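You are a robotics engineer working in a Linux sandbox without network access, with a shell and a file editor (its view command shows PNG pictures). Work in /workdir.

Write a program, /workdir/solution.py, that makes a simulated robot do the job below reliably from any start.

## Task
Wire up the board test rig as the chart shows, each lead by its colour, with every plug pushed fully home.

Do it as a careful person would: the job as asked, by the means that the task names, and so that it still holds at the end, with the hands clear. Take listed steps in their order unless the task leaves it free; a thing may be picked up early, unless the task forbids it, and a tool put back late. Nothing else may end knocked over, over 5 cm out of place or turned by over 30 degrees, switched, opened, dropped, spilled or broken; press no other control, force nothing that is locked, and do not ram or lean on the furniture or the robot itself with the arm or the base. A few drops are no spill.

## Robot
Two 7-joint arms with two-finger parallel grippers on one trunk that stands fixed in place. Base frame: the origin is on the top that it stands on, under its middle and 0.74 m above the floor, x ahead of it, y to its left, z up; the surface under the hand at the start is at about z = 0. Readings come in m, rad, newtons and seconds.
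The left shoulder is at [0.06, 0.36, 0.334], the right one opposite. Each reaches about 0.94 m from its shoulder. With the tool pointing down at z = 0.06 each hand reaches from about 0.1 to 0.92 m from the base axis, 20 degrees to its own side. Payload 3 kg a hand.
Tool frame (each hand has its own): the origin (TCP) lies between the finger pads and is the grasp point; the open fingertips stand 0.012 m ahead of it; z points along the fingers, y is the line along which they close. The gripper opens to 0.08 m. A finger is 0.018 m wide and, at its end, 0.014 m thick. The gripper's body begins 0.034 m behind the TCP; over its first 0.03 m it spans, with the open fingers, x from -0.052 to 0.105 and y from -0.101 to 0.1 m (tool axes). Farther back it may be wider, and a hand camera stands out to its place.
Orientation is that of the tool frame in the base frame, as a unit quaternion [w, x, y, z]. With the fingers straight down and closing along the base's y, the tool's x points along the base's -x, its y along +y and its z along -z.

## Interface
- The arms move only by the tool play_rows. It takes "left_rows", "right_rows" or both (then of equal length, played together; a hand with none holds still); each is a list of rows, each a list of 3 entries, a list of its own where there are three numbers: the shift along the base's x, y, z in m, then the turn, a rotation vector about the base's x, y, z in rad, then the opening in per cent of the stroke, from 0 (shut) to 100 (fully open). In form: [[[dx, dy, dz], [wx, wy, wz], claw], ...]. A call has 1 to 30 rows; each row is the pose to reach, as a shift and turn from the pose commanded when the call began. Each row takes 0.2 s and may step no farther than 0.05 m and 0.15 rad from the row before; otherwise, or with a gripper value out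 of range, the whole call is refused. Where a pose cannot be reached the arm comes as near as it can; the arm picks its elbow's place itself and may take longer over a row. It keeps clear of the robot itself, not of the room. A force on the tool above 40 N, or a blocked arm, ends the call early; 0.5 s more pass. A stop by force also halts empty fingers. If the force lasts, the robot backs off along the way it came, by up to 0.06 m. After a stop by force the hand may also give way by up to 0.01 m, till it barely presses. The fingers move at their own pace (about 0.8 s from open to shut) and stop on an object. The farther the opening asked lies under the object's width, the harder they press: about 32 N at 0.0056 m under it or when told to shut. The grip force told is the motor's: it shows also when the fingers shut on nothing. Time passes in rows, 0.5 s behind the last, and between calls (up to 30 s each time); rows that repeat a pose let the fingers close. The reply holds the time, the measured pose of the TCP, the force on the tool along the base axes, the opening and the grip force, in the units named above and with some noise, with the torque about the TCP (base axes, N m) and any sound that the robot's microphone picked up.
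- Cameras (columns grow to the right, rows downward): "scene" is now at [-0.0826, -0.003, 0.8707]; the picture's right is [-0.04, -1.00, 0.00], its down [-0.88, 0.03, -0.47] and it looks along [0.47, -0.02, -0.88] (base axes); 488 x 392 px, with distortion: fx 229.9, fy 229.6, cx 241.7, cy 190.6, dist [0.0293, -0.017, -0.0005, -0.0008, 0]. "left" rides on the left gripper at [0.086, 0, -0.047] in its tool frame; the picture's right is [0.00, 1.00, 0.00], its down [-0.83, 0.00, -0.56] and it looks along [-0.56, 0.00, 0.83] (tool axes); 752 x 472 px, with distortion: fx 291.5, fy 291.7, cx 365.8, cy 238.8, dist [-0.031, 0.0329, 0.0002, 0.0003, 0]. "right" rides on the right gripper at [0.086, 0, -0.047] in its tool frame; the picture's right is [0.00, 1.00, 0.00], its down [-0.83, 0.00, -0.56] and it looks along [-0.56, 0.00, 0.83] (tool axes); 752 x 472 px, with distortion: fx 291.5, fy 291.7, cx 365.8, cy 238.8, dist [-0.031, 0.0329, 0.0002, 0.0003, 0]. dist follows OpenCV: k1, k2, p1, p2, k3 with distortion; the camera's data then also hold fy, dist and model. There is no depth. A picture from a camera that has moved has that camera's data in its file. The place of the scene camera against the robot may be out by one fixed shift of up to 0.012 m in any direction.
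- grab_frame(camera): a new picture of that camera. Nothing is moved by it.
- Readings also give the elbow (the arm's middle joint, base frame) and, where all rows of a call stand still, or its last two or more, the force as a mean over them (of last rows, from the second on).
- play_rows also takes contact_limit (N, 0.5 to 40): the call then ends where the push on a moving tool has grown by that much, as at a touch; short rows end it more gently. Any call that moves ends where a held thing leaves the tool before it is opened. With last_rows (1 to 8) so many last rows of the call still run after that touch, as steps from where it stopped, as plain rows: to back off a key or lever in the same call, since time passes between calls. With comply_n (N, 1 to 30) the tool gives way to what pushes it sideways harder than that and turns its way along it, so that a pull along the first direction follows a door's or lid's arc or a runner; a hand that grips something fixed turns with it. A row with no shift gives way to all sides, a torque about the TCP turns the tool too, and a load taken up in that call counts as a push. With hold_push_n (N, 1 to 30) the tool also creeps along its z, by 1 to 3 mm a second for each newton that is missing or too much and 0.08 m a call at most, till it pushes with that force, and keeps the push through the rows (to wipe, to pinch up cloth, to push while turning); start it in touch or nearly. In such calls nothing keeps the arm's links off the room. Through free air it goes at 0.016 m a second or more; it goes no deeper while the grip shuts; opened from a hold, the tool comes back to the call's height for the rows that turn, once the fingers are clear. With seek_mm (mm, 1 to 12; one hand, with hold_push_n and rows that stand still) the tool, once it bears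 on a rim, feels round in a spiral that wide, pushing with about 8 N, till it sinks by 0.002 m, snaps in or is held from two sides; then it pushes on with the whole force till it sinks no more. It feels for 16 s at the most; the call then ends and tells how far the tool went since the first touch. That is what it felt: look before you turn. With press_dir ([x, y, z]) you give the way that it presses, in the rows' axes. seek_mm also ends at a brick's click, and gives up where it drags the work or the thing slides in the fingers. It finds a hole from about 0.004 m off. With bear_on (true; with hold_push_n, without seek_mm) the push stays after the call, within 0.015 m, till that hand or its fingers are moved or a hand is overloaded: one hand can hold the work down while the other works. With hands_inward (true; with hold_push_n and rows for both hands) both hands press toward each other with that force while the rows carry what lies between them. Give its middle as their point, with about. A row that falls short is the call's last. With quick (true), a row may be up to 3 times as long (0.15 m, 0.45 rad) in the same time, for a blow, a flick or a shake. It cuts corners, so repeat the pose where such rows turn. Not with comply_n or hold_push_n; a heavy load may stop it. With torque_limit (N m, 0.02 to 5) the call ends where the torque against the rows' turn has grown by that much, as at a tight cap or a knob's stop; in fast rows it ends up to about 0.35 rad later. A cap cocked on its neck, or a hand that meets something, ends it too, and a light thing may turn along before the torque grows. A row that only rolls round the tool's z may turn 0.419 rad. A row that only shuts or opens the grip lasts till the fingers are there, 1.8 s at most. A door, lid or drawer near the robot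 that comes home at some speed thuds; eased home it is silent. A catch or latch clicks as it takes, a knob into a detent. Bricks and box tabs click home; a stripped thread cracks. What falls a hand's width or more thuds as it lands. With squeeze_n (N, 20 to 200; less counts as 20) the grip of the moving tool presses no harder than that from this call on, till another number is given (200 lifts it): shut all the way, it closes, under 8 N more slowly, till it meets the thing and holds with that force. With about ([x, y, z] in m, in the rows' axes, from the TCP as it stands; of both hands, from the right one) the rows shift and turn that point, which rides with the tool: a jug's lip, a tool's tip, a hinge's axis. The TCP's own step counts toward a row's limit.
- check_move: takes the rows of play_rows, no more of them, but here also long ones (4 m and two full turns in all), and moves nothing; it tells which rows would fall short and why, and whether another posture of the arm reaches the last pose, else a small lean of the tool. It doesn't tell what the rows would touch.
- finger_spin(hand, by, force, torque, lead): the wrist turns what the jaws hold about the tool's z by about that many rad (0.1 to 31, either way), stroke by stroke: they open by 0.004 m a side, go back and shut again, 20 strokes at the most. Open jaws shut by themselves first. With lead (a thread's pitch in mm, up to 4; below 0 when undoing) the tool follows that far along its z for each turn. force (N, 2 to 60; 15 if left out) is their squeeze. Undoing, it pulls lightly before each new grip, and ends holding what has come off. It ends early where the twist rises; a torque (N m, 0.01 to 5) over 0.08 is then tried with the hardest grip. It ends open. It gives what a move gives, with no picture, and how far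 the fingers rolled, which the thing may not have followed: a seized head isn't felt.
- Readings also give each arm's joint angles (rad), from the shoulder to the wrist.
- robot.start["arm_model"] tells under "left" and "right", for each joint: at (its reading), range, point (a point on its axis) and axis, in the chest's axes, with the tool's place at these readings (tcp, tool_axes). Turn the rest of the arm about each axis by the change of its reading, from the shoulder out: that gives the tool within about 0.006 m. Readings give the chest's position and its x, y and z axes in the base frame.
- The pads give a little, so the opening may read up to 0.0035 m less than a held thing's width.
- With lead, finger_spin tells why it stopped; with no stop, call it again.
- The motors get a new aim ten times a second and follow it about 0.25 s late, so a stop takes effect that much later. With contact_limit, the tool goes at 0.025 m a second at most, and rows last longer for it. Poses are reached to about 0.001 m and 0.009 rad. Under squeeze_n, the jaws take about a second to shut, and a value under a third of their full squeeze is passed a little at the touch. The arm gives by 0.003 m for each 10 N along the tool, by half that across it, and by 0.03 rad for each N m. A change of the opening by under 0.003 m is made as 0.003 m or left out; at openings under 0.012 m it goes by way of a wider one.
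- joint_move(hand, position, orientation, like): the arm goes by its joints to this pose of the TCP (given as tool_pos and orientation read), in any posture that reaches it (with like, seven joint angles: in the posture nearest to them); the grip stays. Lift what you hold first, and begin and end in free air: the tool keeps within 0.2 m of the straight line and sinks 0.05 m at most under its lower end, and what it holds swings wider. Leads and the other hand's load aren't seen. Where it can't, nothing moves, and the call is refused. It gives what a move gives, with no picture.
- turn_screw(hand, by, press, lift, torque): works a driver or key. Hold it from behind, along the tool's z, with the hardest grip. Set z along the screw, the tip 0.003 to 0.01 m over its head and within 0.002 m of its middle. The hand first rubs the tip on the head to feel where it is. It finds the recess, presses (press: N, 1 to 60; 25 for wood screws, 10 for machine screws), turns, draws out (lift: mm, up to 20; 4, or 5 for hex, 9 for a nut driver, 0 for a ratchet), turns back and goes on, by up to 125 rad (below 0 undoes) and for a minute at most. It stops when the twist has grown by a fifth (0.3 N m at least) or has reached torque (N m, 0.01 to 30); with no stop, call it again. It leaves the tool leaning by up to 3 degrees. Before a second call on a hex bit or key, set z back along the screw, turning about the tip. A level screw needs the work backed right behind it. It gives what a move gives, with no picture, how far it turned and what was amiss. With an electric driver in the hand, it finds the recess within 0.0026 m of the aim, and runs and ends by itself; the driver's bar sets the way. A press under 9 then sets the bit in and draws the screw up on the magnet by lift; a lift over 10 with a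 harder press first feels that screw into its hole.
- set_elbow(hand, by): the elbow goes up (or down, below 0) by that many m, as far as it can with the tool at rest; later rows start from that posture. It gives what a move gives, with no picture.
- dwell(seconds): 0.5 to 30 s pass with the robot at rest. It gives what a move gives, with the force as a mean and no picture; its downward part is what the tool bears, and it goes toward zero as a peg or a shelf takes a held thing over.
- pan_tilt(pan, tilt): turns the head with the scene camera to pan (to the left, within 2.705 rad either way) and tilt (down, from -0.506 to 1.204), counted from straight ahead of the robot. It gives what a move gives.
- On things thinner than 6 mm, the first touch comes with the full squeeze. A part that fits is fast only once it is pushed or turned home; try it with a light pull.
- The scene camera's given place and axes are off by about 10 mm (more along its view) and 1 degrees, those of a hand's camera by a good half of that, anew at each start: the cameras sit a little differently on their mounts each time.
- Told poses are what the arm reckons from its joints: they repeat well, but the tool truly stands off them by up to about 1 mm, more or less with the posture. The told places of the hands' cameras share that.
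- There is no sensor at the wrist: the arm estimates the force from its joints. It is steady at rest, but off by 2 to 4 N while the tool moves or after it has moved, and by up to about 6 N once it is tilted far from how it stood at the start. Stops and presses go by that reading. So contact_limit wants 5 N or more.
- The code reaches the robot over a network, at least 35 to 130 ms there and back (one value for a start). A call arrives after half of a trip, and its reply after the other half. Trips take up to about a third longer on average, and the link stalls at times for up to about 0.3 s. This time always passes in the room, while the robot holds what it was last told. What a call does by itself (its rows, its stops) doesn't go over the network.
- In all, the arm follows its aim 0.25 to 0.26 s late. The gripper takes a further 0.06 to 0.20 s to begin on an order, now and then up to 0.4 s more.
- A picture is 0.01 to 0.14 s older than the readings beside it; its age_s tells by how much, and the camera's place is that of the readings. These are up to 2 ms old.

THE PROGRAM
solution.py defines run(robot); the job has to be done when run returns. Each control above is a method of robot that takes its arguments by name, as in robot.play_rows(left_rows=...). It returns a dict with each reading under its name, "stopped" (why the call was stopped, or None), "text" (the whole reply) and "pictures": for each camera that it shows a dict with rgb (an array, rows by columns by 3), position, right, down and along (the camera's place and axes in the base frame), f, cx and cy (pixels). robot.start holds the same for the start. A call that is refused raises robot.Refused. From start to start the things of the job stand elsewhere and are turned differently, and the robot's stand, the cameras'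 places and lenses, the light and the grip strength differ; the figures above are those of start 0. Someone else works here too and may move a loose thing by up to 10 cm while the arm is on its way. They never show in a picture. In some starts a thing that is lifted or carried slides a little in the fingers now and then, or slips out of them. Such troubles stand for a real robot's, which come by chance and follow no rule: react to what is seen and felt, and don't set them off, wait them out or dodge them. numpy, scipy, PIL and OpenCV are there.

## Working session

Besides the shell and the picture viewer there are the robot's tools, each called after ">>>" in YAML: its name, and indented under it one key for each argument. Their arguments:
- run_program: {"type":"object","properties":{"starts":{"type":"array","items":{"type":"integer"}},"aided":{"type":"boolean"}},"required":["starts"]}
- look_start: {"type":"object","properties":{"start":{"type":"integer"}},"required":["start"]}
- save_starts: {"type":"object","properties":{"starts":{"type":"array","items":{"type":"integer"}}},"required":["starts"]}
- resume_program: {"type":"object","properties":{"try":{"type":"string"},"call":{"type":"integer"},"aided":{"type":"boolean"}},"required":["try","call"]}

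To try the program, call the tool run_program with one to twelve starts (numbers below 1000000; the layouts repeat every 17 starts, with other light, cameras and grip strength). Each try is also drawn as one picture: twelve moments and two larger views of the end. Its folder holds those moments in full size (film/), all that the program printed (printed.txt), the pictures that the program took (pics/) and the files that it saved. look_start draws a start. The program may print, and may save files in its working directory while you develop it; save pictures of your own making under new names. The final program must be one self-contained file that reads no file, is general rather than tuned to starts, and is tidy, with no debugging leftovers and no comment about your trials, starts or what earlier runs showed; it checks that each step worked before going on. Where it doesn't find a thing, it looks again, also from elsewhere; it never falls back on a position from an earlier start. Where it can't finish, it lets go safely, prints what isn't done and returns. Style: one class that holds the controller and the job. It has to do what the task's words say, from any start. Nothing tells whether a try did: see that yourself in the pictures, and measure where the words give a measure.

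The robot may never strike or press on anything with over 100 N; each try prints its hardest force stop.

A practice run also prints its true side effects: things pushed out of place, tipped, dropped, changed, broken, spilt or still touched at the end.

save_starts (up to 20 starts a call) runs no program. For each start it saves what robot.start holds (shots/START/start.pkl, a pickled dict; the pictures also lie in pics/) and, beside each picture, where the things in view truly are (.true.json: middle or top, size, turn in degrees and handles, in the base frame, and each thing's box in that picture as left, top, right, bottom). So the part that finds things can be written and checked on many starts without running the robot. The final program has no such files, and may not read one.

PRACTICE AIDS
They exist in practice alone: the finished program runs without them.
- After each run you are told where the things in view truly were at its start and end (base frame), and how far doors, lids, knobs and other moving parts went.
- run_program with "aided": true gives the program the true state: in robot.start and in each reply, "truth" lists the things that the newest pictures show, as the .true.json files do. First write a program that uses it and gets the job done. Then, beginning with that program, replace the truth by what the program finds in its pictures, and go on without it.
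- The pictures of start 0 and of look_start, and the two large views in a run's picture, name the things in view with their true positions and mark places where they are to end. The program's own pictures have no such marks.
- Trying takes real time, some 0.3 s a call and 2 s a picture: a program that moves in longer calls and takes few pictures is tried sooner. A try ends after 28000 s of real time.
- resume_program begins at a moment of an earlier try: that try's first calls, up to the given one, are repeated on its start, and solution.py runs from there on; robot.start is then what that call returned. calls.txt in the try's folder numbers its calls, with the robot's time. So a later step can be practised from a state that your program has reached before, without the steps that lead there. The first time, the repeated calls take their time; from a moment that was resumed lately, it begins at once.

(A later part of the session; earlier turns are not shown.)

```bash
cd /workdir; cat src/d_cam.py src/e_sock.py src/f_plug.py
```

```text
# ---------------------------------------------------------------- cameras

def told_pose(picture):
    axes = np.array([picture["right"], picture["down"], picture["along"]], float).T
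    return np.array(picture["position"], float), Rotation.from_matrix(axes).as_matrix()


def make_view(picture, nominal=(np.zeros(3), np.eye(3)), error=np.zeros(6)):
    """A picture with the poses of its camera and of the tool that carries it at nominal, off by error."""
    told = told_pose(picture)
    lens = np.array([[picture["f"], 0, picture["cx"]], [0, picture["fy"], picture["cy"]], [0, 0, 1]])
    return SimpleNamespace(rgb=picture["rgb"], lens=lens, dist=np.array(picture["dist"], float),
                           pose=compose(told, (error[:3], turn(error[3:]))), tool=compose(told, invert(nominal)))


def project(view, points):
    local = within(view.pose, points)
    x, y = np.moveaxis(np.clip(local[..., :2] / np.maximum(local[..., 2:], 1e-4), -3, 3), -1, 0)
    k1, k2, p1, p2, k3 = view.dist
    r2 = np.minimum(x * x + y * y, 3.0)
    gain = 1 + r2 * (k1 + r2 * (k2 + r2 * k3))
    u = x * gain + 2 * p1 * x * y + p2 * (r2 + 2 * x * x)
    v = y * gain + 2 * p2 * x * y + p1 * (r2 + 2 * y * y)
    return np.stack([u, v], -1) * np.diag(view.lens)[:2] + view.lens[:2, 2]


def in_picture(view, pixels, margin=2):
    return ((pixels > margin) & (pixels < np.array(view.rgb.shape[1::-1]) - 1 - margin)).all(-1)


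def sample(image, pixels, how=cv2.INTER_LINEAR):
    return cv2.remap(image, pixels.astype(np.float32), None, how, borderMode=cv2.BORDER_REPLICATE)


def plane_grid(corner, across, down, width, height):
    return corner + np.arange(width)[None, :, None] * across + np.arange(height)[:, None, None] * down


def colour_share(rgb, grey, colour, shades=False):
    """From 0 to 1, how much each pixel has a lead's colour; grey is the bench's colour in that light.

    With shades, black and white get a longer scale, on which a plug's edge shows against its shadow.
    """
    r, g, b = np.moveaxis(np.log((rgb + 4.0) / (grey + 4.0)), -1, 0)
    if colour == "black":
        score, scale = -np.maximum(np.maximum(r, g), b), (0.2, 1.2) if shades else (0.4, 0.8)
    elif colour == "white":
        score, scale = np.minimum(np.minimum(r, g), b), (-0.3, 0.4) if shades else (0.05, 0.35)
    elif colour == "yellow":
        score, scale = np.minimum(r, g) - b, (0.35, 0.95)
    elif colour == "red":
        score, scale = r - np.maximum(g, b), (0.3, 0.9)
    elif colour == "green":
        score, scale = g - np.maximum(r, b), (0.12, 0.42)
    else:
        score, scale = b - np.maximum(r, g), (0.18, 0.56)
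    return np.interp(score, scale, (0, 1)).astype(np.float32)


# ---------------------------------------------------------------- seeing the rig

def spot_rig(view):
    """The rig's rough pose from the tops of the yellow and the blue meter in a view from above, or None."""
    grid = plane_grid(np.array([0.72, 0.6, 0.1]), np.array([0, -0.004, 0]), np.array([-0.004, 0, 0]), 300, 95)
    rgb = sample(view.rgb, project(view, grid)) + 4.0
    rgb /= np.median(rgb.reshape(-1, 3), axis=0)
    r, g, b = np.moveaxis(rgb / rgb.sum(2, keepdims=True), -1, 0)
    middles = []
    for mask in (np.minimum(r, g) - b > 0.18, b - r > 0.2):
        mask = cv2.morphologyEx(mask.astype(np.uint8), cv2.MORPH_OPEN, np.ones((7, 7), np.uint8))
        count, labels, stats, _ = cv2.connectedComponentsWithStats(mask)
        if count < 2:
            return None
        middles.append(grid[labels == 1 + stats[1:, cv2.CC_STAT_AREA].argmax()].mean(0))
    if not 0.22 < middles[0][1] - middles[1][1] < 0.40:
        return None
    return np.mean(middles, 0) - [0.058, 0.02, 0.1], np.eye(3)


def socket_likeness(image, pixel_size, blur, usb=False):
    """For each place in a square-on image, the share of its contrast that a socket's ring and hole explain."""
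    size = 2 * round(0.0115 / pixel_size) + 1
    x, y = np.meshgrid(*[(np.arange(4 * size) - (4 * size - 1) / 2) * pixel_size / 4] * 2)
    radius = np.hypot(x, y)
    hole = np.maximum(np.abs(x) - 0.0073, np.abs(y) - 0.0036) if usb else radius - 0.003

    def shrunk(layer):
        layer = cv2.GaussianBlur(layer.astype(np.float32), (0, 0), 4 * blur / pixel_size,
                                 borderType=cv2.BORDER_REPLICATE)
        return cv2.resize(layer, (size, size), interpolation=cv2.INTER_AREA)

    window = (shrunk(radius) < 0.0115).astype(np.float32)
    layers = (np.ones_like(x), x, y, radius < 0.009, np.abs(hole) < 0.0003, hole < 0)
    basis = np.linalg.qr(np.stack([(shrunk(layer) * window).ravel() for layer in layers], 1))[0]
    basis = np.ascontiguousarray(basis.T.reshape(-1, size, size), np.float32)
    explained, contrast = 0, 6 * window.sum()
    for channel in cv2.split(image.astype(np.float32) - 80):
        parts = [cv2.matchTemplate(channel, pattern, cv2.TM_CCORR) ** 2 for pattern in basis]
        contrast = contrast + cv2.matchTemplate(channel ** 2, window, cv2.TM_CCORR) - sum(parts[:3])
        explained = explained + sum(parts[3:])
    return explained / contrast


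def find_socket(view, rig, name, reach):
    """Where a free socket shows on the rig's front, within reach of where it should be, or None."""
    point, pixel_size = socket_point(rig, name), 0.0004
    if not in_picture(view, project(view, point), 25):
        return None
    steps = int(reach / pixel_size)
    half = steps + round(0.0115 / pixel_size)
    across, down = -pixel_size * rig[1][:, 1], -pixel_size * rig[1][:, 2]
    grid = plane_grid(point - half * (across + down), across, down, 2 * half + 1, 2 * half + 1)
    blur = 0.75 * np.linalg.norm(point - view.pose[0]) / view.lens[0, 0]
    likeness = socket_likeness(sample(view.rgb, project(view, grid), cv2.INTER_CUBIC), pixel_size, blur, "USB" in name)
    row, column = np.unravel_index(likeness.argmax(), likeness.shape)
    if likeness[row, column] < (0.55 if "USB" in name else 0.8) or max(abs(row - steps), abs(column - steps)) == steps:
        return None

    def peak(before, at, after):
        return 0.5 * (before - after) / (before - 2 * at + after - 1e-12)

    return (point + (column - steps + peak(*likeness[row, column - 1:column + 2])) * across
            + (row - steps + peak(*likeness[row - 1:row + 2, column])) * down)


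def match_sockets(view, guess):
    """The rig's pose near a guess, from the row of sockets in one picture, or None."""
    grid = plane_grid(guess[0] + [0, 0.42, 0.088], np.array([0, -0.001, 0]), np.array([0, 0, -0.001]), 760, 90)
    likeness = socket_likeness(sample(view.rgb, project(view, grid), cv2.INTER_CUBIC), 0.001, 0.001)
    rows, columns = np.nonzero((likeness == cv2.dilate(likeness, np.ones((15, 15)))) & (likeness > 0.6))
    border = (len(grid) - len(likeness)) // 2
    rays = grid[rows + border, columns + border] - view.pose[0]
    slides = np.arange(-0.07, 0.07, 0.001)
    places = slides[:, None, None] + np.array(list(SOCKETS.values()))
    most, best = 4.5, None
    for yaw, depth in itertools.product(np.arange(-0.12, 0.121, 0.01), np.arange(-0.06, 0.061, 0.002)):
        rig = guess[0] + [depth, 0, 0], heading(yaw)
        camera, local = within(rig, view.pose[0]), rays @ rig[1]
        hits = camera - local * camera[0] / local[:, :1]
        misses = np.abs(hits[:, 1, None] - places).min(2)
        counts = np.exp(-(misses / 0.003) ** 2) @ (np.abs(hits[:, 2] - SOCKET_HEIGHT) < 0.02)
        if counts.max() > most:
            most, best = counts.max(), (place(rig, [0, slides[counts.argmax()], 0]), rig[1])
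    return best


def between_fingers(view):
    """The pixel midway between the shut fingers, from the edges between their dark pads and the metal."""
    grid = plane_grid(PAD_FRONT - [0, 0.02, 0.004], np.array([0, 1e-4, 0]), np.array([0, 0, 5e-4]), 401, 17)
    slope = np.gradient(np.log(sample(view.rgb, project(view, place(view.tool, grid)), cv2.INTER_CUBIC).mean((0, 2)) + 4))
    slope = cv2.GaussianBlur(slope[None], (0, 0), 2)[0]
    middles, halves = np.meshgrid(np.arange(150, 251), np.arange(68, 100))
    best = (np.maximum(slope[middles + halves], 0) * np.maximum(-slope[middles - halves], 0)).argmax()
    return project(view, place(view.tool, grid[8, middles.flat[best]]))


def adjust(pictures, nominal, rig):
    """The rig's pose and the camera's error on its mount, from several pictures of the sockets, or None."""
    def unpack(values):
        return (np.r_[values[:2], 0], heading(values[2])), [make_view(p, nominal, values[3:]) for p in pictures]

    values = np.r_[rig[0][:2], yaw_of(rig[1]), np.zeros(6)]
    for reach in (0.012, 0.006, 0.004):
        rig, views = unpack(values)
        found = [(k, name, find_socket(view, rig, name, reach)) for k, view in enumerate(views) for name in SOCKETS]
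        found = [(k, name, project(views[k], point)) for k, name, point in found if point is not None]
        if len({k for k, _, _ in found}) < 2 or len(found) < 8:
            return None
        middle = between_fingers(views[0])

        def residuals(trial):
            trial_rig, trial_views = unpack(trial)
            errors = [project(trial_views[k], socket_point(trial_rig, name)) - pixel for k, name, pixel in found]
            fingers = project(trial_views[0], place(trial_views[0].tool, PAD_FRONT))[0] - middle[0]
            return np.r_[np.ravel(errors), trial[3:6] / 0.02, [fingers] * (30 if reach < 0.005 else 0)]

        result = least_squares(residuals, values, loss="soft_l1", x_scale=0.01)
        values = result.x
    if len(found) < 20 or np.median(np.abs(result.fun)) > 0.6:
        return None
    return unpack(values)[0], values[3:]


def socket_offset(view, rig, name, plugged):
    """How far a socket shows from where it should be, judged by itself and its neighbours, or None."""
    offsets, weights = [], []
    for other in SOCKETS:
        distance = abs(SOCKETS[other] - SOCKETS[name])
        point = find_socket(view, rig, other, 0.004) if distance < 0.08 and other not in plugged else None
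        if point is not None:
            offsets.append(point - socket_point(rig, other))
            weights.append(1 / (0.02 + distance) ** 2)
    return np.average(offsets, 0, weights) if offsets else None


# ---------------------------------------------------------------- seeing the plugs

def body_points(shape):
    """Points on a plug's body, a box with rounded edges, in the plug's frame."""
    normals = box_points((-1, 1), (-1, 1), (-1, 1), 0.9)
    normals /= np.linalg.norm(normals, axis=1, keepdims=True)
    normals = np.vstack([normals, np.eye(3), -np.eye(3)])
    corners = box_points((EDGE_RADIUS - BODY_LENGTH, -EDGE_RADIUS),
                         np.array([-1, 1]) * (shape.half_width - EDGE_RADIUS),
                         np.array([-1, 1]) * (shape.half_height - EDGE_RADIUS), 1.0)
    return (corners[:, None] + EDGE_RADIUS * normals).reshape(-1, 3)


def outline(view, pose, shape, count=72):
    """Points of the body's outline (plug's frame) with their outward normals in the picture."""
    points = body_points(shape)
    pixels = project(view, place(pose, points))
    hull = cv2.convexHull(pixels.astype(np.float32), returnPoints=False)[:, 0]
    hull = np.r_[hull, hull[0]]
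    way = np.r_[0, np.cumsum(np.linalg.norm(np.diff(pixels[hull], axis=0), axis=1))]
    stops = np.linspace(0, way[-1], count, endpoint=False)
    points = np.column_stack([np.interp(stops, way, axis) for axis in points[hull].T])
    pixels = project(view, place(pose, points))
    normals = (np.roll(pixels, -1, 0) - np.roll(pixels, 1, 0))[:, ::-1] * [1, -1]
    normals /= np.linalg.norm(normals, axis=1, keepdims=True) + 1e-9
    boot = place(pose, [[-BODY_LENGTH, 0, 0], [-BODY_LENGTH - BOOT_LENGTH - 0.006, 0, -0.001]])
    boot_radius = 0.0038 * view.lens[0, 0] / max(within(view.pose, boot[0])[2], 0.02)
    free = (segment_distance(pixels, *project(view, boot)) > boot_radius) & in_picture(view, pixels)
    return points[free], normals[free]


def edge_drops(share, pixels, normals, span):
    """How steeply the share falls outward at offsets of up to span pixels from each outline point."""
    offsets = np.arange(-span - 1, span + 1.01, 0.25)
    profiles = sample(share, pixels[:, None] + offsets[:, None] * normals[:, None])
    return offsets[4:-4], profiles[:, :-8] - profiles[:, 8:]


def fit_plug(view, grey, colour, pose, spread, reach):
    """Moves a plug's pose till its outline lies on the edges in a picture.

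    spread is how far the pose may be off along and about the plug's axes, and reach how many
    pixels off the plug is looked for. Gives the pose and which points of the outline fit.
    """
    def moved(step):
        pivot = np.array([-BODY_LENGTH / 2, 0, 0])
        rotation = turn(step[3:] * spread[3:])
        return compose(pose, (pivot + step[:3] * spread[:3] - rotation @ pivot, rotation))

    share = colour_share(view.rgb, grey, colour, shades=True)
    step, spread = np.zeros(6), np.asarray(spread, float)
    for span in (None, 3.0, 2.0, 1.5):
        points, normals = outline(view, moved(step), PLUGS[colour])
        if len(points) < 10:
            return pose, np.zeros(1, bool)
        pixels, rows = project(view, place(moved(step), points)), np.arange(len(points))
        offsets, drops = edge_drops(share, pixels, normals, span or reach)
        if span is None:
            shifts = box_points((-reach, reach), (-reach, reach), (0, 0), 0.5)[::2, :2]
            shifts = shifts[np.linalg.norm(shifts, axis=1) < reach]
            columns = np.round(4 * (shifts @ normals.T + reach)).astype(int)
            support = np.sqrt(np.maximum(drops - 0.04, 0))[rows, columns].sum(1)
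            edges, found = pixels + shifts[support.argmax()], rows >= 0
        else:
            best = np.argmax(drops * np.exp(-0.5 * (offsets / span) ** 2), axis=1)
            weights = np.maximum(drops, 0) ** 2 * (np.abs(offsets - offsets[best, None]) < 1.3) + 1e-9
            edges = pixels + normals * (weights @ offsets / weights.sum(1))[:, None]
            found = drops[rows, best] > 0.17

        def misfit(trial):
            return np.sum((project(view, place(moved(trial), points)) - edges) * normals, axis=1)

        def residuals(trial):
            error = misfit(trial)[found] / ((span or reach) / 2.5)
            return np.r_[np.sign(error) * np.sqrt(np.log1p(error ** 2)), trial]

        step = least_squares(residuals, step, max_nfev=8).x
    return moved(step), found & (np.abs(misfit(step)) < 1.0)


def bench_map(view, rig, plugged):
    """The bench round the camera as seen from above, 1 mm to a pixel, with the part that is in sight."""
    camera = within(rig, view.pose[0])
    reach = min(1.1 * camera[2], 0.34)
    depth = np.clip(0.16 - camera[0], 0.2, rig[0][0] - 0.13)
    grid = plane_grid(place(rig, [-0.003, camera[1] + reach, 0.007]), -0.001 * rig[1][:, 1],
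                      -0.001 * rig[1][:, 0], int(2000 * reach), int(1000 * depth))
    pixels = project(view, grid)
    hidden = np.zeros(view.rgb.shape[:2], np.uint8)
    for name in plugged:
        block = box_points((-0.036, 0), (-0.009, 0.009), (-0.008, 0.008), 1.0)
        block = project(view, place((socket_point(rig, name), rig[1]), block))
        cv2.fillConvexPoly(hidden, cv2.convexHull(block.astype(np.int32)), 1)
    under_fingers = pixels[..., 1] < view.lens[1, 2] + 0.34 * view.lens[1, 1]
    shown = in_picture(view, pixels) & under_fingers
    seen = shown & (sample(hidden, pixels, cv2.INTER_NEAREST) == 0)
    shown[-1] = shown[:, 0] = shown[:, -1] = False
    rgb = sample(view.rgb, pixels)
    tint = np.median(rgb[seen], axis=0) if seen.any() else np.ones(3)
    light = np.where(seen, rgb.mean(2), tint.mean()).astype(np.uint8)
    grey = cv2.medianBlur(light, 61)[..., None] * tint / max(tint.mean(), 1)
    inner = cv2.erode(shown.astype(np.uint8), np.ones((45, 45), np.uint8))
    return SimpleNamespace(view=view, grid=grid, rgb=rgb, seen=seen, inner=inner, grey=grey, tint=tint)


def on_map(bench, point):
    """Whether a plug at a point would show on a bench map."""
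    corner = bench.grid[0, 0]
    row, column = (round((point - corner) @ (step - corner) / 1e-6) for step in (bench.grid[1, 0], bench.grid[0, 1]))
    return row < bench.inner.shape[0] and 0 <= column < bench.inner.shape[1] and bench.inner[max(row, 0), column]


def plug_pattern(shape, yaw):
    """Weights that answer with 1 to a plug on the bench map, with its body's middle in the centre."""
    down, across = np.mgrid[-34:35, -34:35] * 0.001
    ahead = -down * np.cos(yaw) - across * np.sin(yaw)
    side = np.abs(down * np.sin(yaw) - across * np.cos(yaw))
    body = (np.abs(ahead) < 0.012) & (side < shape.half_width)
    flanks = body & (side > 0.003)
    tail = (ahead < -0.016) & (ahead > -0.032) & (side < 0.002)
    around = ((np.abs(ahead + 0.004) < 0.018) & (np.abs(side - shape.half_width - 0.008) < 0.002)
              | (np.abs(ahead - 0.023) < 0.003) & (side < shape.half_width))
    parts = ((body, 0.3), (flanks, 0.5), (tail, 0.2), (around, -0.8))
    return sum(weight * part / part.sum() for part, weight in parts).astype(np.float32)


def grey_near(bench, point):
    nearest = np.linalg.norm(bench.grid[::4, ::4] - point, axis=-1).argmin()
    return bench.grey[::4, ::4].reshape(-1, 3)[nearest]


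def find_plugs(bench, rig, colour):
    """The loose plugs of one colour in a view from above, the clearest first."""
    shape = PLUGS[colour]
    share = colour_share(bench.rgb, bench.grey, colour) * bench.seen
    yaws = np.arange(36) * np.pi / 18
    answers = np.array([cv2.filter2D(share, -1, plug_pattern(shape, yaw), borderType=cv2.BORDER_CONSTANT)
                        for yaw in yaws])
    best, plugs = answers.max(0) * bench.inner, []
    for _ in range(5):
        row, column = np.unravel_index(best.argmax(), best.shape)
        score = best[row, column]
        if score < 0.45:
            break
        cv2.circle(best, (int(column), int(row)), 11, 0, -1)
        middle = np.r_[bench.grid[row, column, :2], shape.half_height]
        rotation = rig[1] @ heading(yaws[answers[:, row, column].argmax()])
        pose, fits = fit_plug(bench.view, grey_near(bench, middle), colour,
                              (middle + rotation[:, 0] * BODY_LENGTH / 2, rotation),
                              [0.004, 0.004, 0.001, 0.02, 0.02, 0.2], 5.0)
        middle = place(pose, [-BODY_LENGTH / 2, 0, 0])
        if fits.sum() > 0.5 * max(len(fits), 50) and all(
                np.linalg.norm(middle - other.middle) > 0.011 for other in plugs):
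            plugs.append(SimpleNamespace(colour=colour, shape=shape, pose=pose, middle=middle,
                                         clarity=score + fits.mean()))
    return sorted(plugs, key=lambda plug: -plug.clarity)


def lead_masks(bench):
    """Where each lead shows on the bench map; dark patches that only line another lead are its shadow."""
    masks = {}
    for colour in PLUGS:
        grey = cv2.dilate(bench.grey, np.ones((21, 21))) if colour == "white" else bench.grey
        mask = (colour_share(bench.rgb, grey, colour) > {"black": 0.55, "white": 0.4}.get(colour, 0.9)) & bench.seen
        masks[colour] = cv2.morphologyEx(mask.astype(np.uint8), cv2.MORPH_OPEN, np.ones((2, 2)))
    others = cv2.dilate(sum(masks.values()) - masks["black"], np.ones((13, 13)))
    count, labels = cv2.connectedComponents(masks["black"])
    masks["black"] *= np.bincount(labels[others == 0], minlength=count)[labels] > 20
    return masks


def map_leads(bench, rig, plugged):
    """For each colour, the points of the bench map that its lead covers and which of them are as wide as a plug.

    A lead that is plugged in hangs above the bench near the rig, so its points are also given at that height.
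    """
    camera, leads = bench.view.pose[0], {}
    for colour, mask in lead_masks(bench).items():
        wide = cv2.morphologyEx(mask, cv2.MORPH_OPEN, cv2.getStructuringElement(cv2.MORPH_ELLIPSE, (9, 9))) > 0
        points = raised = bench.grid[mask > 0]
        hangs = colour in plugged.values()
        for _ in range(2 * hangs):
            height = np.interp(-within(rig, raised)[:, 0], (0.045, 0.16), (SOCKET_HEIGHT, 0.007))
            raised = camera + (points - camera) * ((camera[2] - height) / (camera[2] - points[:, 2]))[:, None]
        done = list(plugged.values()).count(colour) == 2
        leads[colour] = SimpleNamespace(points=points, raised=raised, wide=wide[mask > 0] & (not done), hangs=hangs)
    return leads


def follow_cable(plug, points):
    """Frames 1 cm apart along a plug's axis and on along its cable, each facing the way to the plug's pin."""
    frames = [(place(plug.pose, [-back, 0, 0]), heading(yaw_of(plug.pose[1]))) for back in (0.014, 0.024, 0.034)]
    hidden = 0
    while len(frames) < 14 and hidden < 2:
        x, y, _ = within(frames[-1], points).T
        ahead = (np.abs(np.hypot(x, y) - 0.01) < 0.002) & (np.abs(y) < -0.7 * x)
        hidden = 0 if ahead.sum() > 4 else hidden + 1
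        rotation = frames[-1][1] @ heading(0 if hidden else np.median(np.arctan(y[ahead] / x[ahead])))
        frames.append((frames[-1][0] - 0.01 * rotation[:, 0], rotation))
    return frames[:len(frames) - hidden]


def survey_plug(plug, leads):
    """Notes a plug's cable and what is in the fingers' way near it: other plugs, lying and hanging cables."""
    shape, plug.cable, plug.crowding = plug.shape, follow_cable(plug, leads[plug.colour].points), {}
    bodies, lying, hanging = [], [], []
    for colour, lead in leads.items():
        x, y, _ = within(plug.pose, lead.points).T
        beside = (x > -BODY_LENGTH - BOOT_LENGTH) & (x < 0.003) & (np.abs(y) < shape.half_width + 0.003)
        own = (x > -0.002) & (x < shape.pin + 0.003) & (np.abs(y) < shape.half_width) & (colour in ("white", "black"))
        if colour == "black":
            own |= beside & (np.abs(y) > shape.half_width - 0.001)
        if colour == plug.colour:
            own |= beside
            for (start, _), (end, _) in zip(plug.cable, plug.cable[1:]):
                own |= segment_distance(lead.points[:, :2], start[:2], end[:2]) < 0.005
        on_top = np.sum(beside & ~own & (np.abs(y) < 0.004)) > 15
        bodies.append(lead.points[~own & lead.wide])
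        lying.append(lead.raised[~own & (lead.raised[:, 2] < 0.022)])
        hanging.append(lead.raised[~own & (lead.hangs or on_top)])
        near = ~own & (np.abs(x + GRIP_BACK) < 0.016) & (np.abs(y) < 0.026)
        plug.crowding[colour] = min(near.sum() / 100, 0.6) + min(np.sum(near & lead.wide) / 30, 1.5) + on_top
    plug.bodies, plug.lying, plug.hanging = np.vstack(bodies), np.vstack(lying), np.vstack(hanging)


def area_within(points, frame, xs, half_width):
    """How many square millimetres the points of a bench map cover in a strip along a frame's x axis."""
    x, y, _ = within(frame, points).T
    return int(np.sum((x > xs[0]) & (x < xs[1]) & (np.abs(y) < half_width)))
```

```bash
cd /workdir; cat src/g_plan.py; cat dev/hook.py; cat dev/mk.sh; cat dev/ev.py; cat dev/viz.py; ls dev
```

```text
# ---------------------------------------------------------------- choosing grasps

HAND_POINTS = np.vstack([
    box_points((-0.022, 0.022), (-0.101, 0.101), (-0.034, -0.034), 0.011),
    box_points((-0.028, 0.028), (-0.103, 0.103), (-0.075, -0.055), 0.03),
    box_points((-0.052, -0.029), (-0.018, 0.018), (-0.045, -0.045), 0.004),
    box_points((-0.052, -0.052), (-0.018, 0.018), (-0.082, -0.045), 0.012),
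    box_points((0.094, 0.094), (-0.022, 0.022), (-0.049, -0.049), 0.011),
    box_points((0.109, 0.109), (-0.022, 0.022), (-0.068, -0.068), 0.011)])


def clearance(tool, opening, rig, plugged):
    """How far the hand stays from the instruments and the plugs in them, at a pose and straight above it."""
    outer = opening / 2 + FINGER_THICKNESS
    fingers = box_points((-0.009, 0.009), (-outer, outer), (-0.034, 0.012), 0.015)
    x, y, z = within(rig, place(tool, np.vstack([HAND_POINTS, fingers]))).T[..., None]
    blocks = [(0.0, *instrument) for instrument in INSTRUMENTS]
    blocks += [(0.042, SOCKETS[name] - 0.008, SOCKETS[name] + 0.008, SOCKET_HEIGHT + 0.006) for name in plugged]
    depth, right, left, top = np.array(blocks).T
    gaps = np.maximum([-depth - x, np.maximum(right - y, y - left), z - top], 0)
    return np.linalg.norm(gaps, axis=0).min()


def grasp_pose(plug, grasp):
    """The tool's pose for a grasp on a lying plug or its cable."""
    point = place(plug, grasp.point)
    point[2] = grasp.height + 0.012 * np.cos(grasp.tilt) + 0.009 * np.sin(grasp.tilt)
    return point, fingers_down(yaw_of(plug[1]) + grasp.yaw, grasp.tilt)


def under_fingers(points, tool, opening, margin=0.0):
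    """The area of a bench map's points that lies under or between the open fingers."""
    frame = tool[0], heading(yaw_of(-tool[1]))
    return area_within(points, frame, (-0.011 - 2 * margin, 0.014 + margin), opening / 2 + FINGER_THICKNESS + margin)


def make_grasp(plug, point, yaw, skew, tilt, width):
    """A grasp at a point and yaw in the plug's frame. On the body, the fingertips stay above lying cables."""
    on_body = point[0] > -BODY_LENGTH and np.linalg.norm(point) < BODY_LENGTH
    grasp = SimpleNamespace(point=point, yaw=yaw + skew, tilt=tilt, on_body=on_body, height=0.0012 if on_body else 0.0003,
                            behind=0.007, ahead=plug.pose[1][:, 0],
                            opening=(width + 0.018 * abs(np.sin(skew))) / np.cos(skew) + 0.009)
    tool = grasp_pose(plug.pose, grasp)
    grasp.bodies = under_fingers(plug.bodies, tool, grasp.opening)
    grasp.lying = under_fingers(plug.lying, tool, grasp.opening, 0.001)
    grasp.hanging = under_fingers(plug.hanging, tool, grasp.opening, 0.003)
    if on_body and grasp.lying > 12:
        grasp.height = 0.0042
    grasp.tool = grasp_pose(plug.pose, grasp)
    return grasp


def misses_near(tool, missed):
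    return sum(np.linalg.norm(tool[0][:2] - point[:2]) < 0.008 for point in missed)


def hold_on(tool, plug, grasp):
    """The pose in the tool of a plug that lay flat and that the fingers have centred and squared."""
    rotation = heading(yaw_of(-tool[1]))
    front = np.r_[tool[0][:2], plug.shape.half_height] - rotation @ grasp.point
    return compose(invert(tool), (front, rotation))


def plugging_grasp(arm, rig, plugged, missed, plug, name):
    """The cost of the best grasp with which this arm can take a plug and push it into a socket, and that grasp."""
    options, point, socket = [], np.array([-GRIP_BACK, 0, 0]), (socket_point(rig, name), rig[1])
    for share, tilt in itertools.product(np.arange(0, 0.81, 0.2), np.arange(0.25, 0.56, 0.025)):
        skew = -np.clip(yaw_of(plug.pose[1]), -share, share)
        grasp = make_grasp(plug, point, 0.0, skew, tilt, 2 * plug.shape.half_width)
        home = compose(socket, invert(hold_on(grasp.tool, plug, grasp)))
        if (grasp.bodies < 10 and misses_near(grasp.tool, missed) < 2
                and clearance(grasp.tool, grasp.opening, rig, plugged) > 0.005
                and clearance(home, 2 * plug.shape.half_width + 0.009, rig, []) > 0.002):
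            cost = 3 * tilt + 3 * skew ** 2 + share / 10 + (grasp.lying > 12) + min(grasp.hanging / 100, 1)
            options.append((cost, grasp, home))
    options = sorted(options, key=lambda option: option[0])[:25]
    costs = [cost + max(least_strain(arm, pose) for pose in (grasp.tool, shifted(grasp.tool, [0, 0, 0.11]), home))
             for cost, grasp, home in options]
    return (min(costs), options[np.argmin(costs)][1]) if options and min(costs) < 10 else (np.inf, None)


def fetching_grasp(arm, rig, plugged, missed, plug):
    """The cost of the best grasp anywhere on a plug or its cable, to bring it to a better place, and that grasp."""
    options = []
    for index, frame in enumerate(plug.cable):
        point, rotation = compose(invert(plug.pose), frame)
        width = 2 * plug.shape.half_width if index < 2 else 0.007
        for skew, about, tilt in itertools.product(np.arange(-0.9, 0.91, 0.3), (0, np.pi), (0.0, 0.2, 0.4)):
            grasp = make_grasp(plug, point, yaw_of(rotation) + about, skew, tilt, width)
            grasp.behind, grasp.ahead = 0.01 * index, frame[1][:, 0]
            if abs(yaw_of(-grasp.tool[1])) < 1.9 and clearance(grasp.tool, grasp.opening, rig, plugged) > 0.004:
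                options.append((grasp.bodies / 4 + grasp.lying / (150 if grasp.on_body else 25) + grasp.hanging / 100
                                + 4 * np.sin(skew) ** 2 + tilt + about / 3 + 3 * misses_near(grasp.tool, missed)
                                + (0 if grasp.on_body else 0.5 + 0.25 * index), grasp))
    options = sorted(options, key=lambda option: option[0])[:50]
    costs = [cost + max(least_strain(arm, shifted(grasp.tool, [0, 0, up])) for up in (0, 0.11)) for cost, grasp in options]
    return (min(costs), options[np.argmin(costs)][1]) if options and min(costs) < 60 else (np.inf, None)


def sweep_start(rig, plugged, plug, tool):
    """How far aside the shut fingers come down, clear of the hanging cables, to push them out of the way."""
    options = [(np.inf, np.zeros(3))]
    for distance, angle in itertools.product(np.arange(0, 0.046, 0.0075), np.arange(16) * np.pi / 8):
        shift = distance * rig[1] @ heading(angle)[:, 0]
        start = shifted(tool, shift + [0, 0, 0.01])
        if clearance(start, 0.0, rig, plugged) > 0.004:
            taut = max(distance * np.cos(angle), 0)
            options.append((under_fingers(plug.hanging, start, 0.0, 0.003) / 25 + 25 * distance + 80 * taut, shift))
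    return min(options, key=lambda option: option[0])[1]


def free_spot(arm, rig, bench, plug, grasp, name):
    """A pose for the tool that lays a held plug down on a clear place toward its socket, pointing at the rig."""
    points = np.vstack([plug.bodies, plug.bodies, plug.lying[::2], plug.hanging, bench.grid[~bench.seen][::4]])
    here, options = within(rig, plug.middle), []
    for depth, side in itertools.product(np.arange(0.09, 0.17, 0.01), np.arange(-0.15, 0.151, 0.006)):
        spot = place(rig, [-depth, here[1] + side, 0]), rig[1]
        covered = area_within(points, spot, (-0.022, 0.012), 0.031) + area_within(points, spot, (-0.04, 0.035), 0.012)
        cost = (covered / 60 + 12 * abs(here[1] + side - SOCKETS[name]) + 10 * abs(depth - 0.11)
                + 100 * max(0.03 - np.hypot(side, depth + here[0]), 0))
        options.append((cost, spot[0]))
    backward = np.cos(grasp.yaw) < 0
    yaw = -1.5 * np.sign(yaw_of(plug.pose[1])) if backward else 0.0
    back = grasp.behind * heading(yaw + np.pi * backward)[:, 0]
    options = [(cost, (np.r_[(spot - back)[:2], grasp.tool[0][2] + 0.002], fingers_down(yaw, grasp.tilt)))
               for cost, spot in sorted(options, key=lambda option: option[0])[:60]]
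    return min(options, key=lambda option: option[0] + least_strain(arm, option[1])
               + 100 * (clearance(option[1], 0.03, rig, []) < 0.005))[1]


# ---------------------------------------------------------------- choosing the order

def pair_up(plugs, sockets):
    """Pairs of a plug and a socket's name, the best first: a lead's two ends are not to cross."""
    def across(plug, name):
        return sockets[name][1] - plug.middle[1]

    pairs = list(itertools.product(plugs, sockets))
    if len(plugs) == len(sockets) == 2:
        right, left = zip(sorted(plugs, key=lambda plug: plug.middle[1]), sorted(sockets, key=SOCKETS.get))
        pairs = [pair for pair, outward in ((right, -1), (left, 1)) if outward * across(*pair) > -0.02] or [right, left]
    return sorted(pairs, key=lambda pair: abs(across(*pair)))


def covering(rig, names, plug):
    """How badly a lead that hangs between two sockets would cover a loose plug."""
    right, left = sorted(SOCKETS[name] for name in names)
    middle = (right + left) / 2
    path = np.array([[0, left], [-0.07, left], [-0.19, middle + 0.025], [-0.19, middle - 0.025], [-0.07, right], [0, right]])
    point = within(rig, plug.middle)[:2]
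    distance = min(segment_distance(point, start, end) for start, end in zip(path, path[1:]))
    return np.exp(-(distance / 0.025) ** 2) * np.interp(-point[0], (0.05, 0.08, 0.16), (3.0, 1.0, 0.5))


def best_order(rig, wiring, loose, colours):
    """The order in which the leads get least in each other's way, as they lie now and once plugged in."""
    cost = {(first, later): sum(covering(rig, wiring[first], plug) for plug in loose[later])
            + sum(plug.crowding[later] for plug in loose[first])
            + 0.5 * abs(SOCKETS[wiring[first][0]] - SOCKETS[wiring[first][1]]) + 0.2 * (PLUGS[later] is USB)
            for first, later in itertools.permutations(colours, 2)}
    return min(itertools.permutations(colours), key=lambda order: sum(map(cost.get, itertools.combinations(order, 2))))


# ================= practice only
import pickle as _pk, functools as _ft, traceback as _tb
np.set_printoptions(precision=1, suppress=True, linewidth=250)
_LOG = []; _F = [None]; _ST = SimpleNamespace(n=0, pic=None, truth=None, clock=0)
def _say(*a): print(*a, file=_F[0], flush=True)
def _pose(p): return '%s e%s' % (np.asarray(p[0]) * 1000, Rotation.from_matrix(p[1]).as_euler('xyz', degrees=True))
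def _fmt(v):
    if isinstance(v, tuple) and len(v) == 2 and getattr(v[1], 'shape', 0) == (3, 3): return _pose(v)
    if isinstance(v, np.ndarray): return str(v * 1000) if v.size <= 7 else 'arr'
    if isinstance(v, SimpleNamespace):
        if hasattr(v, 'clarity'): return '<%s %s yaw %.0f c%.2f>' % (v.colour, v.middle * 1000, np.degrees(yaw_of(v.pose[1])), v.clarity)
        if hasattr(v, 'tilt'): return '<at %s yaw %.1f tilt %.2f b%d l%d h%d>' % (v.point[:2] * 1000, v.yaw, v.tilt, v.bodies, v.lying, v.hanging)
        if hasattr(v, 'plugs'): return ' '.join(_fmt(p) for c in v.plugs for p in v.plugs[c])
        return '_'
    if isinstance(v, (list, tuple)): return '(' + ', '.join(_fmt(x) for x in v) + ')'
    if isinstance(v, dict): return '{}'
    if isinstance(v, float): return '%.3f' % v
    return str(v)[:60]
def _slim(v):
    if isinstance(v, SimpleNamespace):
        if hasattr(v, 'grid'): return ('bench', _slim(v.view))
        if hasattr(v, 'lens') or hasattr(v, 'clarity'): return SimpleNamespace(**{k: x for k, x in vars(v).items() if k not in ('rgb', 'bodies', 'lying', 'hanging')})
        return v
    if isinstance(v, np.ndarray): return v if v.size < 400 else None
    if isinstance(v, (list, tuple)): return type(v)(_slim(x) for x in v)
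    if isinstance(v, dict): return {k: _slim(x) for k, x in v.items()}
    return v if isinstance(v, (str, int, float, type(None), np.number)) else None
class _Proxy:
    def __init__(s, r): s.r = r; s.start = r.start; s.Refused = r.Refused
    def __getattr__(s, name):
        def call(**kw):
            _ST.n += 1
            try: l = getattr(s.r, name)(**kw)
            except s.r.Refused as e: _say('   #%d REFUSED' % _ST.n, name, e); raise
            if name == 'grab_frame':
                _ST.pic = (_ST.n + 4, kw['camera']); _ST.truth = l.get('truth')
                _LOG.append(dict(f='pic', n=_ST.n, cam=kw['camera'], truth=_ST.truth, pic={k: v for k, v in l['pictures'][kw['camera']].items() if k != 'rgb'}))
                _say('   #%d PIC' % _ST.n); return l
            h = kw.get('hand') or ('left' if 'left_rows' in kw else 'right'); _ST.clock = l['clock']
            cmd = np.array(kw[h + '_rows'][-1][0]) * 1000 if name == 'play_rows' else ''
            _say('   #%d %s %s t%.0f' % (_ST.n, name[:5], h[0], l['clock']), cmd, '->', np.array(l[h + '_tool_pos']) * 1000, 'F', np.array(l.get(h + '_mean force', l[h + '_force'])), 'g%.1f' % (l[h + '_finger_gap'] * 1000),
                 'q', np.array(l[h + '_joint angles']) if name != 'play_rows' else '', l.get('heard') or '', 'STOP ' + l['stopped'][:130] if l['stopped'] else '', l['text'][:300] if 'seek_mm' in kw else '')
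            _LOG.append(dict(f='call', n=_ST.n, name=name, hand=h, state={k: v for k, v in l.items() if k not in ('pictures', 'text', 'truth')}))
            return l
        return call
def _wrap(f, method, before, cond=lambda a, k: True):
    @_ft.wraps(f)
    def g(*a, **k):
        b = a[1:] if method else a
        if before: _say('>', f.__name__, _fmt([x for x in b if not hasattr(x, 'grid')]))
        try: r = f(*a, **k)
        except Exception as e:
            if before: _say('!!', f.__name__, repr(e))
            raise
        if not cond(a, k): return r
        if f.__name__ == 'look': r.pic = _ST.pic; return r
        if f.__name__ == 'fit_plug': _say('=', 'fit', _pose(a[3]), '->', _pose(r[0]), '%d/%d' % (r[1].sum(), len(r[1])))
        elif r is not None or not before: _say('=', f.__name__, _fmt(r))
        _LOG.append(dict(f=f.__name__, n=_ST.n, args=_slim(b), kw=k, ret=_slim(r), pic=_ST.pic))
        if f.__name__ in ('take', 'aim') and _ST.truth:
            col = b[0].colour if f.__name__ != 'look_down' else 'none'
            _say('  truth', [(np.array(t['centre']) * 1000, t['yaw'] + 90, t['tilt']) for t in _ST.truth if t['name'] == col + ' test plug'])
        return r
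    return g
for _n in ('take', 'fetch', 'plug_in', 'aim', 'push_home', 'next_step', 'let_go', 'lay_down', 'shed_cable', 'reseat', 'measure_rig', 'locate', 'check_plugs', 'read_chart', 'pull_out'):
    if hasattr(RigWirer, _n): setattr(RigWirer, _n, _wrap(getattr(RigWirer, _n), True, True))
for _n in ('look_down', 'look'): setattr(RigWirer, _n, _wrap(getattr(RigWirer, _n), True, False))
for _n in ('adjust', 'socket_offset', 'best_order', 'sweep_start', 'free_spot', 'hold_on'):
    if _n != 'hold_on': globals()[_n] = _wrap(globals()[_n], False, False)
fit_plug = _wrap(fit_plug, False, False, lambda a, k: a[5] != 5.0)
def run(robot):
    _F[0] = open('notes.txt', 'w'); w = RigWirer(_Proxy(robot))
    try: w.run()
    except Exception: _say(_tb.format_exc()); print(_tb.format_exc()[-600:])
    print('plugged', len(w.plugged), 't', _ST.clock, 'calls', _ST.n)
    _pk.dump(dict(log=_LOG, rigs=w.rigs, nominal=w.nominal, error=w.mount_error, plugged=w.plugged), open('log.pkl', 'wb'))
cd /workdir; cat src/[a-h]_*.py > dev/sol.py
if [ "$1" = final ]; then cp dev/sol.py solution.py; else cat dev/sol.py dev/hook.py $1 > solution.py; fi
python3 -c "import solution" && python3 -m pyflakes dev/sol.py 2>/dev/null; rm -rf __pycache__
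import sys,re
for run in sys.argv[1:]:
    print('==',run); last=''; n=0; out=[]
    for l in open(f'/workdir/runs/{run}/notes.txt'):
        m=re.match(r'   #(\d+) ',l)
        if m: n=int(m.group(1))
        l=re.sub(r'\s+',' ',l.strip())
        if l.startswith('> plug_in') or l.startswith('> fetch'):
            m=re.match(r'> (\w+) \(<(\w+) \[ ?(\S+) (\S+) \S+ ?\] yaw (\S+) c(\S+)>, (.*?), <at \[ ?(\S+) .*?\] yaw (\S+) tilt (\S+) (.*)>',l)
            g=m.groups(); out.append(f"#{n} {'P' if g[0]=='plug_in' else 'FETCH'} {g[1]} {float(g[2]):.0f},{float(g[3]):.0f} y{g[4]} c{g[5]} >{g[6].replace(' meter','')} @{float(g[7]):.0f} s{g[8]} t{g[9]} {g[10].replace('b0 ','').replace('l0 ','').replace('h0','')}")
        elif l.startswith('= best_order') and not any('order' in o for o in out): out.append(l[2:])
        elif l.startswith('!!'):
            msg=l.split(' ',2)[2]
            if msg!=last: out.append(f'   #{n} {l[:110]}')
            last=msg; continue
        elif l.startswith(('> shed','> reseat')) or 'REFUSED' in l: out.append(f'   #{n} {l[:60]}')
        elif 'clock:' in l or ('STOP' in l and re.search('sank|felt|seek|spiral',l)): out.append(f'   #{n} seek: '+l[l.find('STOP'):][:100])
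        elif 'STOP' in l and 'changed by' not in l and 'passed its limit' not in l: out.append(f'   #{n} '+l[l.find('STOP'):][:110])
        elif 'thud' in l: out.append(f'   #{n} thud')
        last=''
    print('\n'.join(out))
import sys; sys.path.insert(0,'/workdir/dev')
from sol import *
def crop(view,share,pose,shape,size=240,half=None,text=''):
    c=project(view,place(pose,[-0.014,0,0])); d=within(view.pose,place(pose,[-0.014,0,0]))[2]
    half=half or 0.03*291/d; k=size/(2*half)
    M=np.array([[-k,0,size/2+k*c[0]],[0,-k,size/2+k*c[1]]])
    a=cv2.warpAffine(view.rgb,M,(size,size),flags=cv2.INTER_CUBIC); a=np.clip(a*(120/max(np.median(view.rgb),40)),0,255).astype(np.uint8)
    b=cv2.warpAffine((share*255).astype(np.uint8),M,(size,size),flags=cv2.INTER_LINEAR); b=np.dstack([b]*3)
    pts,_=outline(view,pose,shape)
    for p in np.r_[project(view,place(pose,pts)),project(view,place(pose,[[shape.pin,0,0]]))]:
        q=M@np.r_[p,1]
        cv2.circle(b,(int(q[0]*8),int(q[1]*8)),8,(255,0,255),-1,cv2.LINE_AA,3); cv2.circle(a,(int(q[0]*8),int(q[1]*8)),4,(0,255,255),-1,cv2.LINE_AA,3)
    cv2.putText(a,text,(2,12),0,0.4,(255,0,255),1)
    return np.hstack([a,b])
def sheet(ims,cols,out='/tmp/m.png'):
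    H=max(i.shape[0] for i in ims);W=max(i.shape[1] for i in ims)
    M=np.zeros((H*((len(ims)+cols-1)//cols),W*cols,3),np.uint8)
    for k,im in enumerate(ims): M[k//cols*H:k//cols*H+im.shape[0],k%cols*W:k%cols*W+im.shape[1]]=im
    cv2.imwrite(out,M[...,::-1])
import pickle,glob,os
np.set_printoptions(precision=1,suppress=True,linewidth=200)
def load(run):
    d=glob.glob(f'/workdir/runs/{run}')[0]; D=pickle.load(open(d+'/log.pkl','rb'))
    files=[f for f in sorted(glob.glob(d+'/pics/*.png'),key=lambda f:int(os.path.basename(f).split('_')[0])) if not os.path.basename(f).startswith('000')]
    pics=[l for l in D['log'] if l['f']=='pic']; D['file']={p['n']:f for p,f in zip(pics,files)}; D['pics']={p['n']:p for p in pics}
    return D
def getview(D,n):
    p=D['pics'][n]; pic=dict(p['pic'],rgb=cv2.imread(D['file'][n])[...,::-1].copy()); h=p['cam']
    return make_view(pic,D['nominal'][h],D['error'][h]) if h!='scene' else make_view(pic)
def getbench(D,n,plugged=()):
    rig=D['rigs'][D['pics'][n]['cam']]; return bench_map(getview(D,n),rig,plugged),rig
base.py
cam.py
ed.py
ev.py
ex1.py
ex2.py
ex3.py
hook.py
kin.py
mk.sh
mont.py
mot.py
pics.py
sock.py
sol.py
src_v1
t20.py
t21.py
t22.py
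t23.py
t24.py
tops.py
viz.py
```

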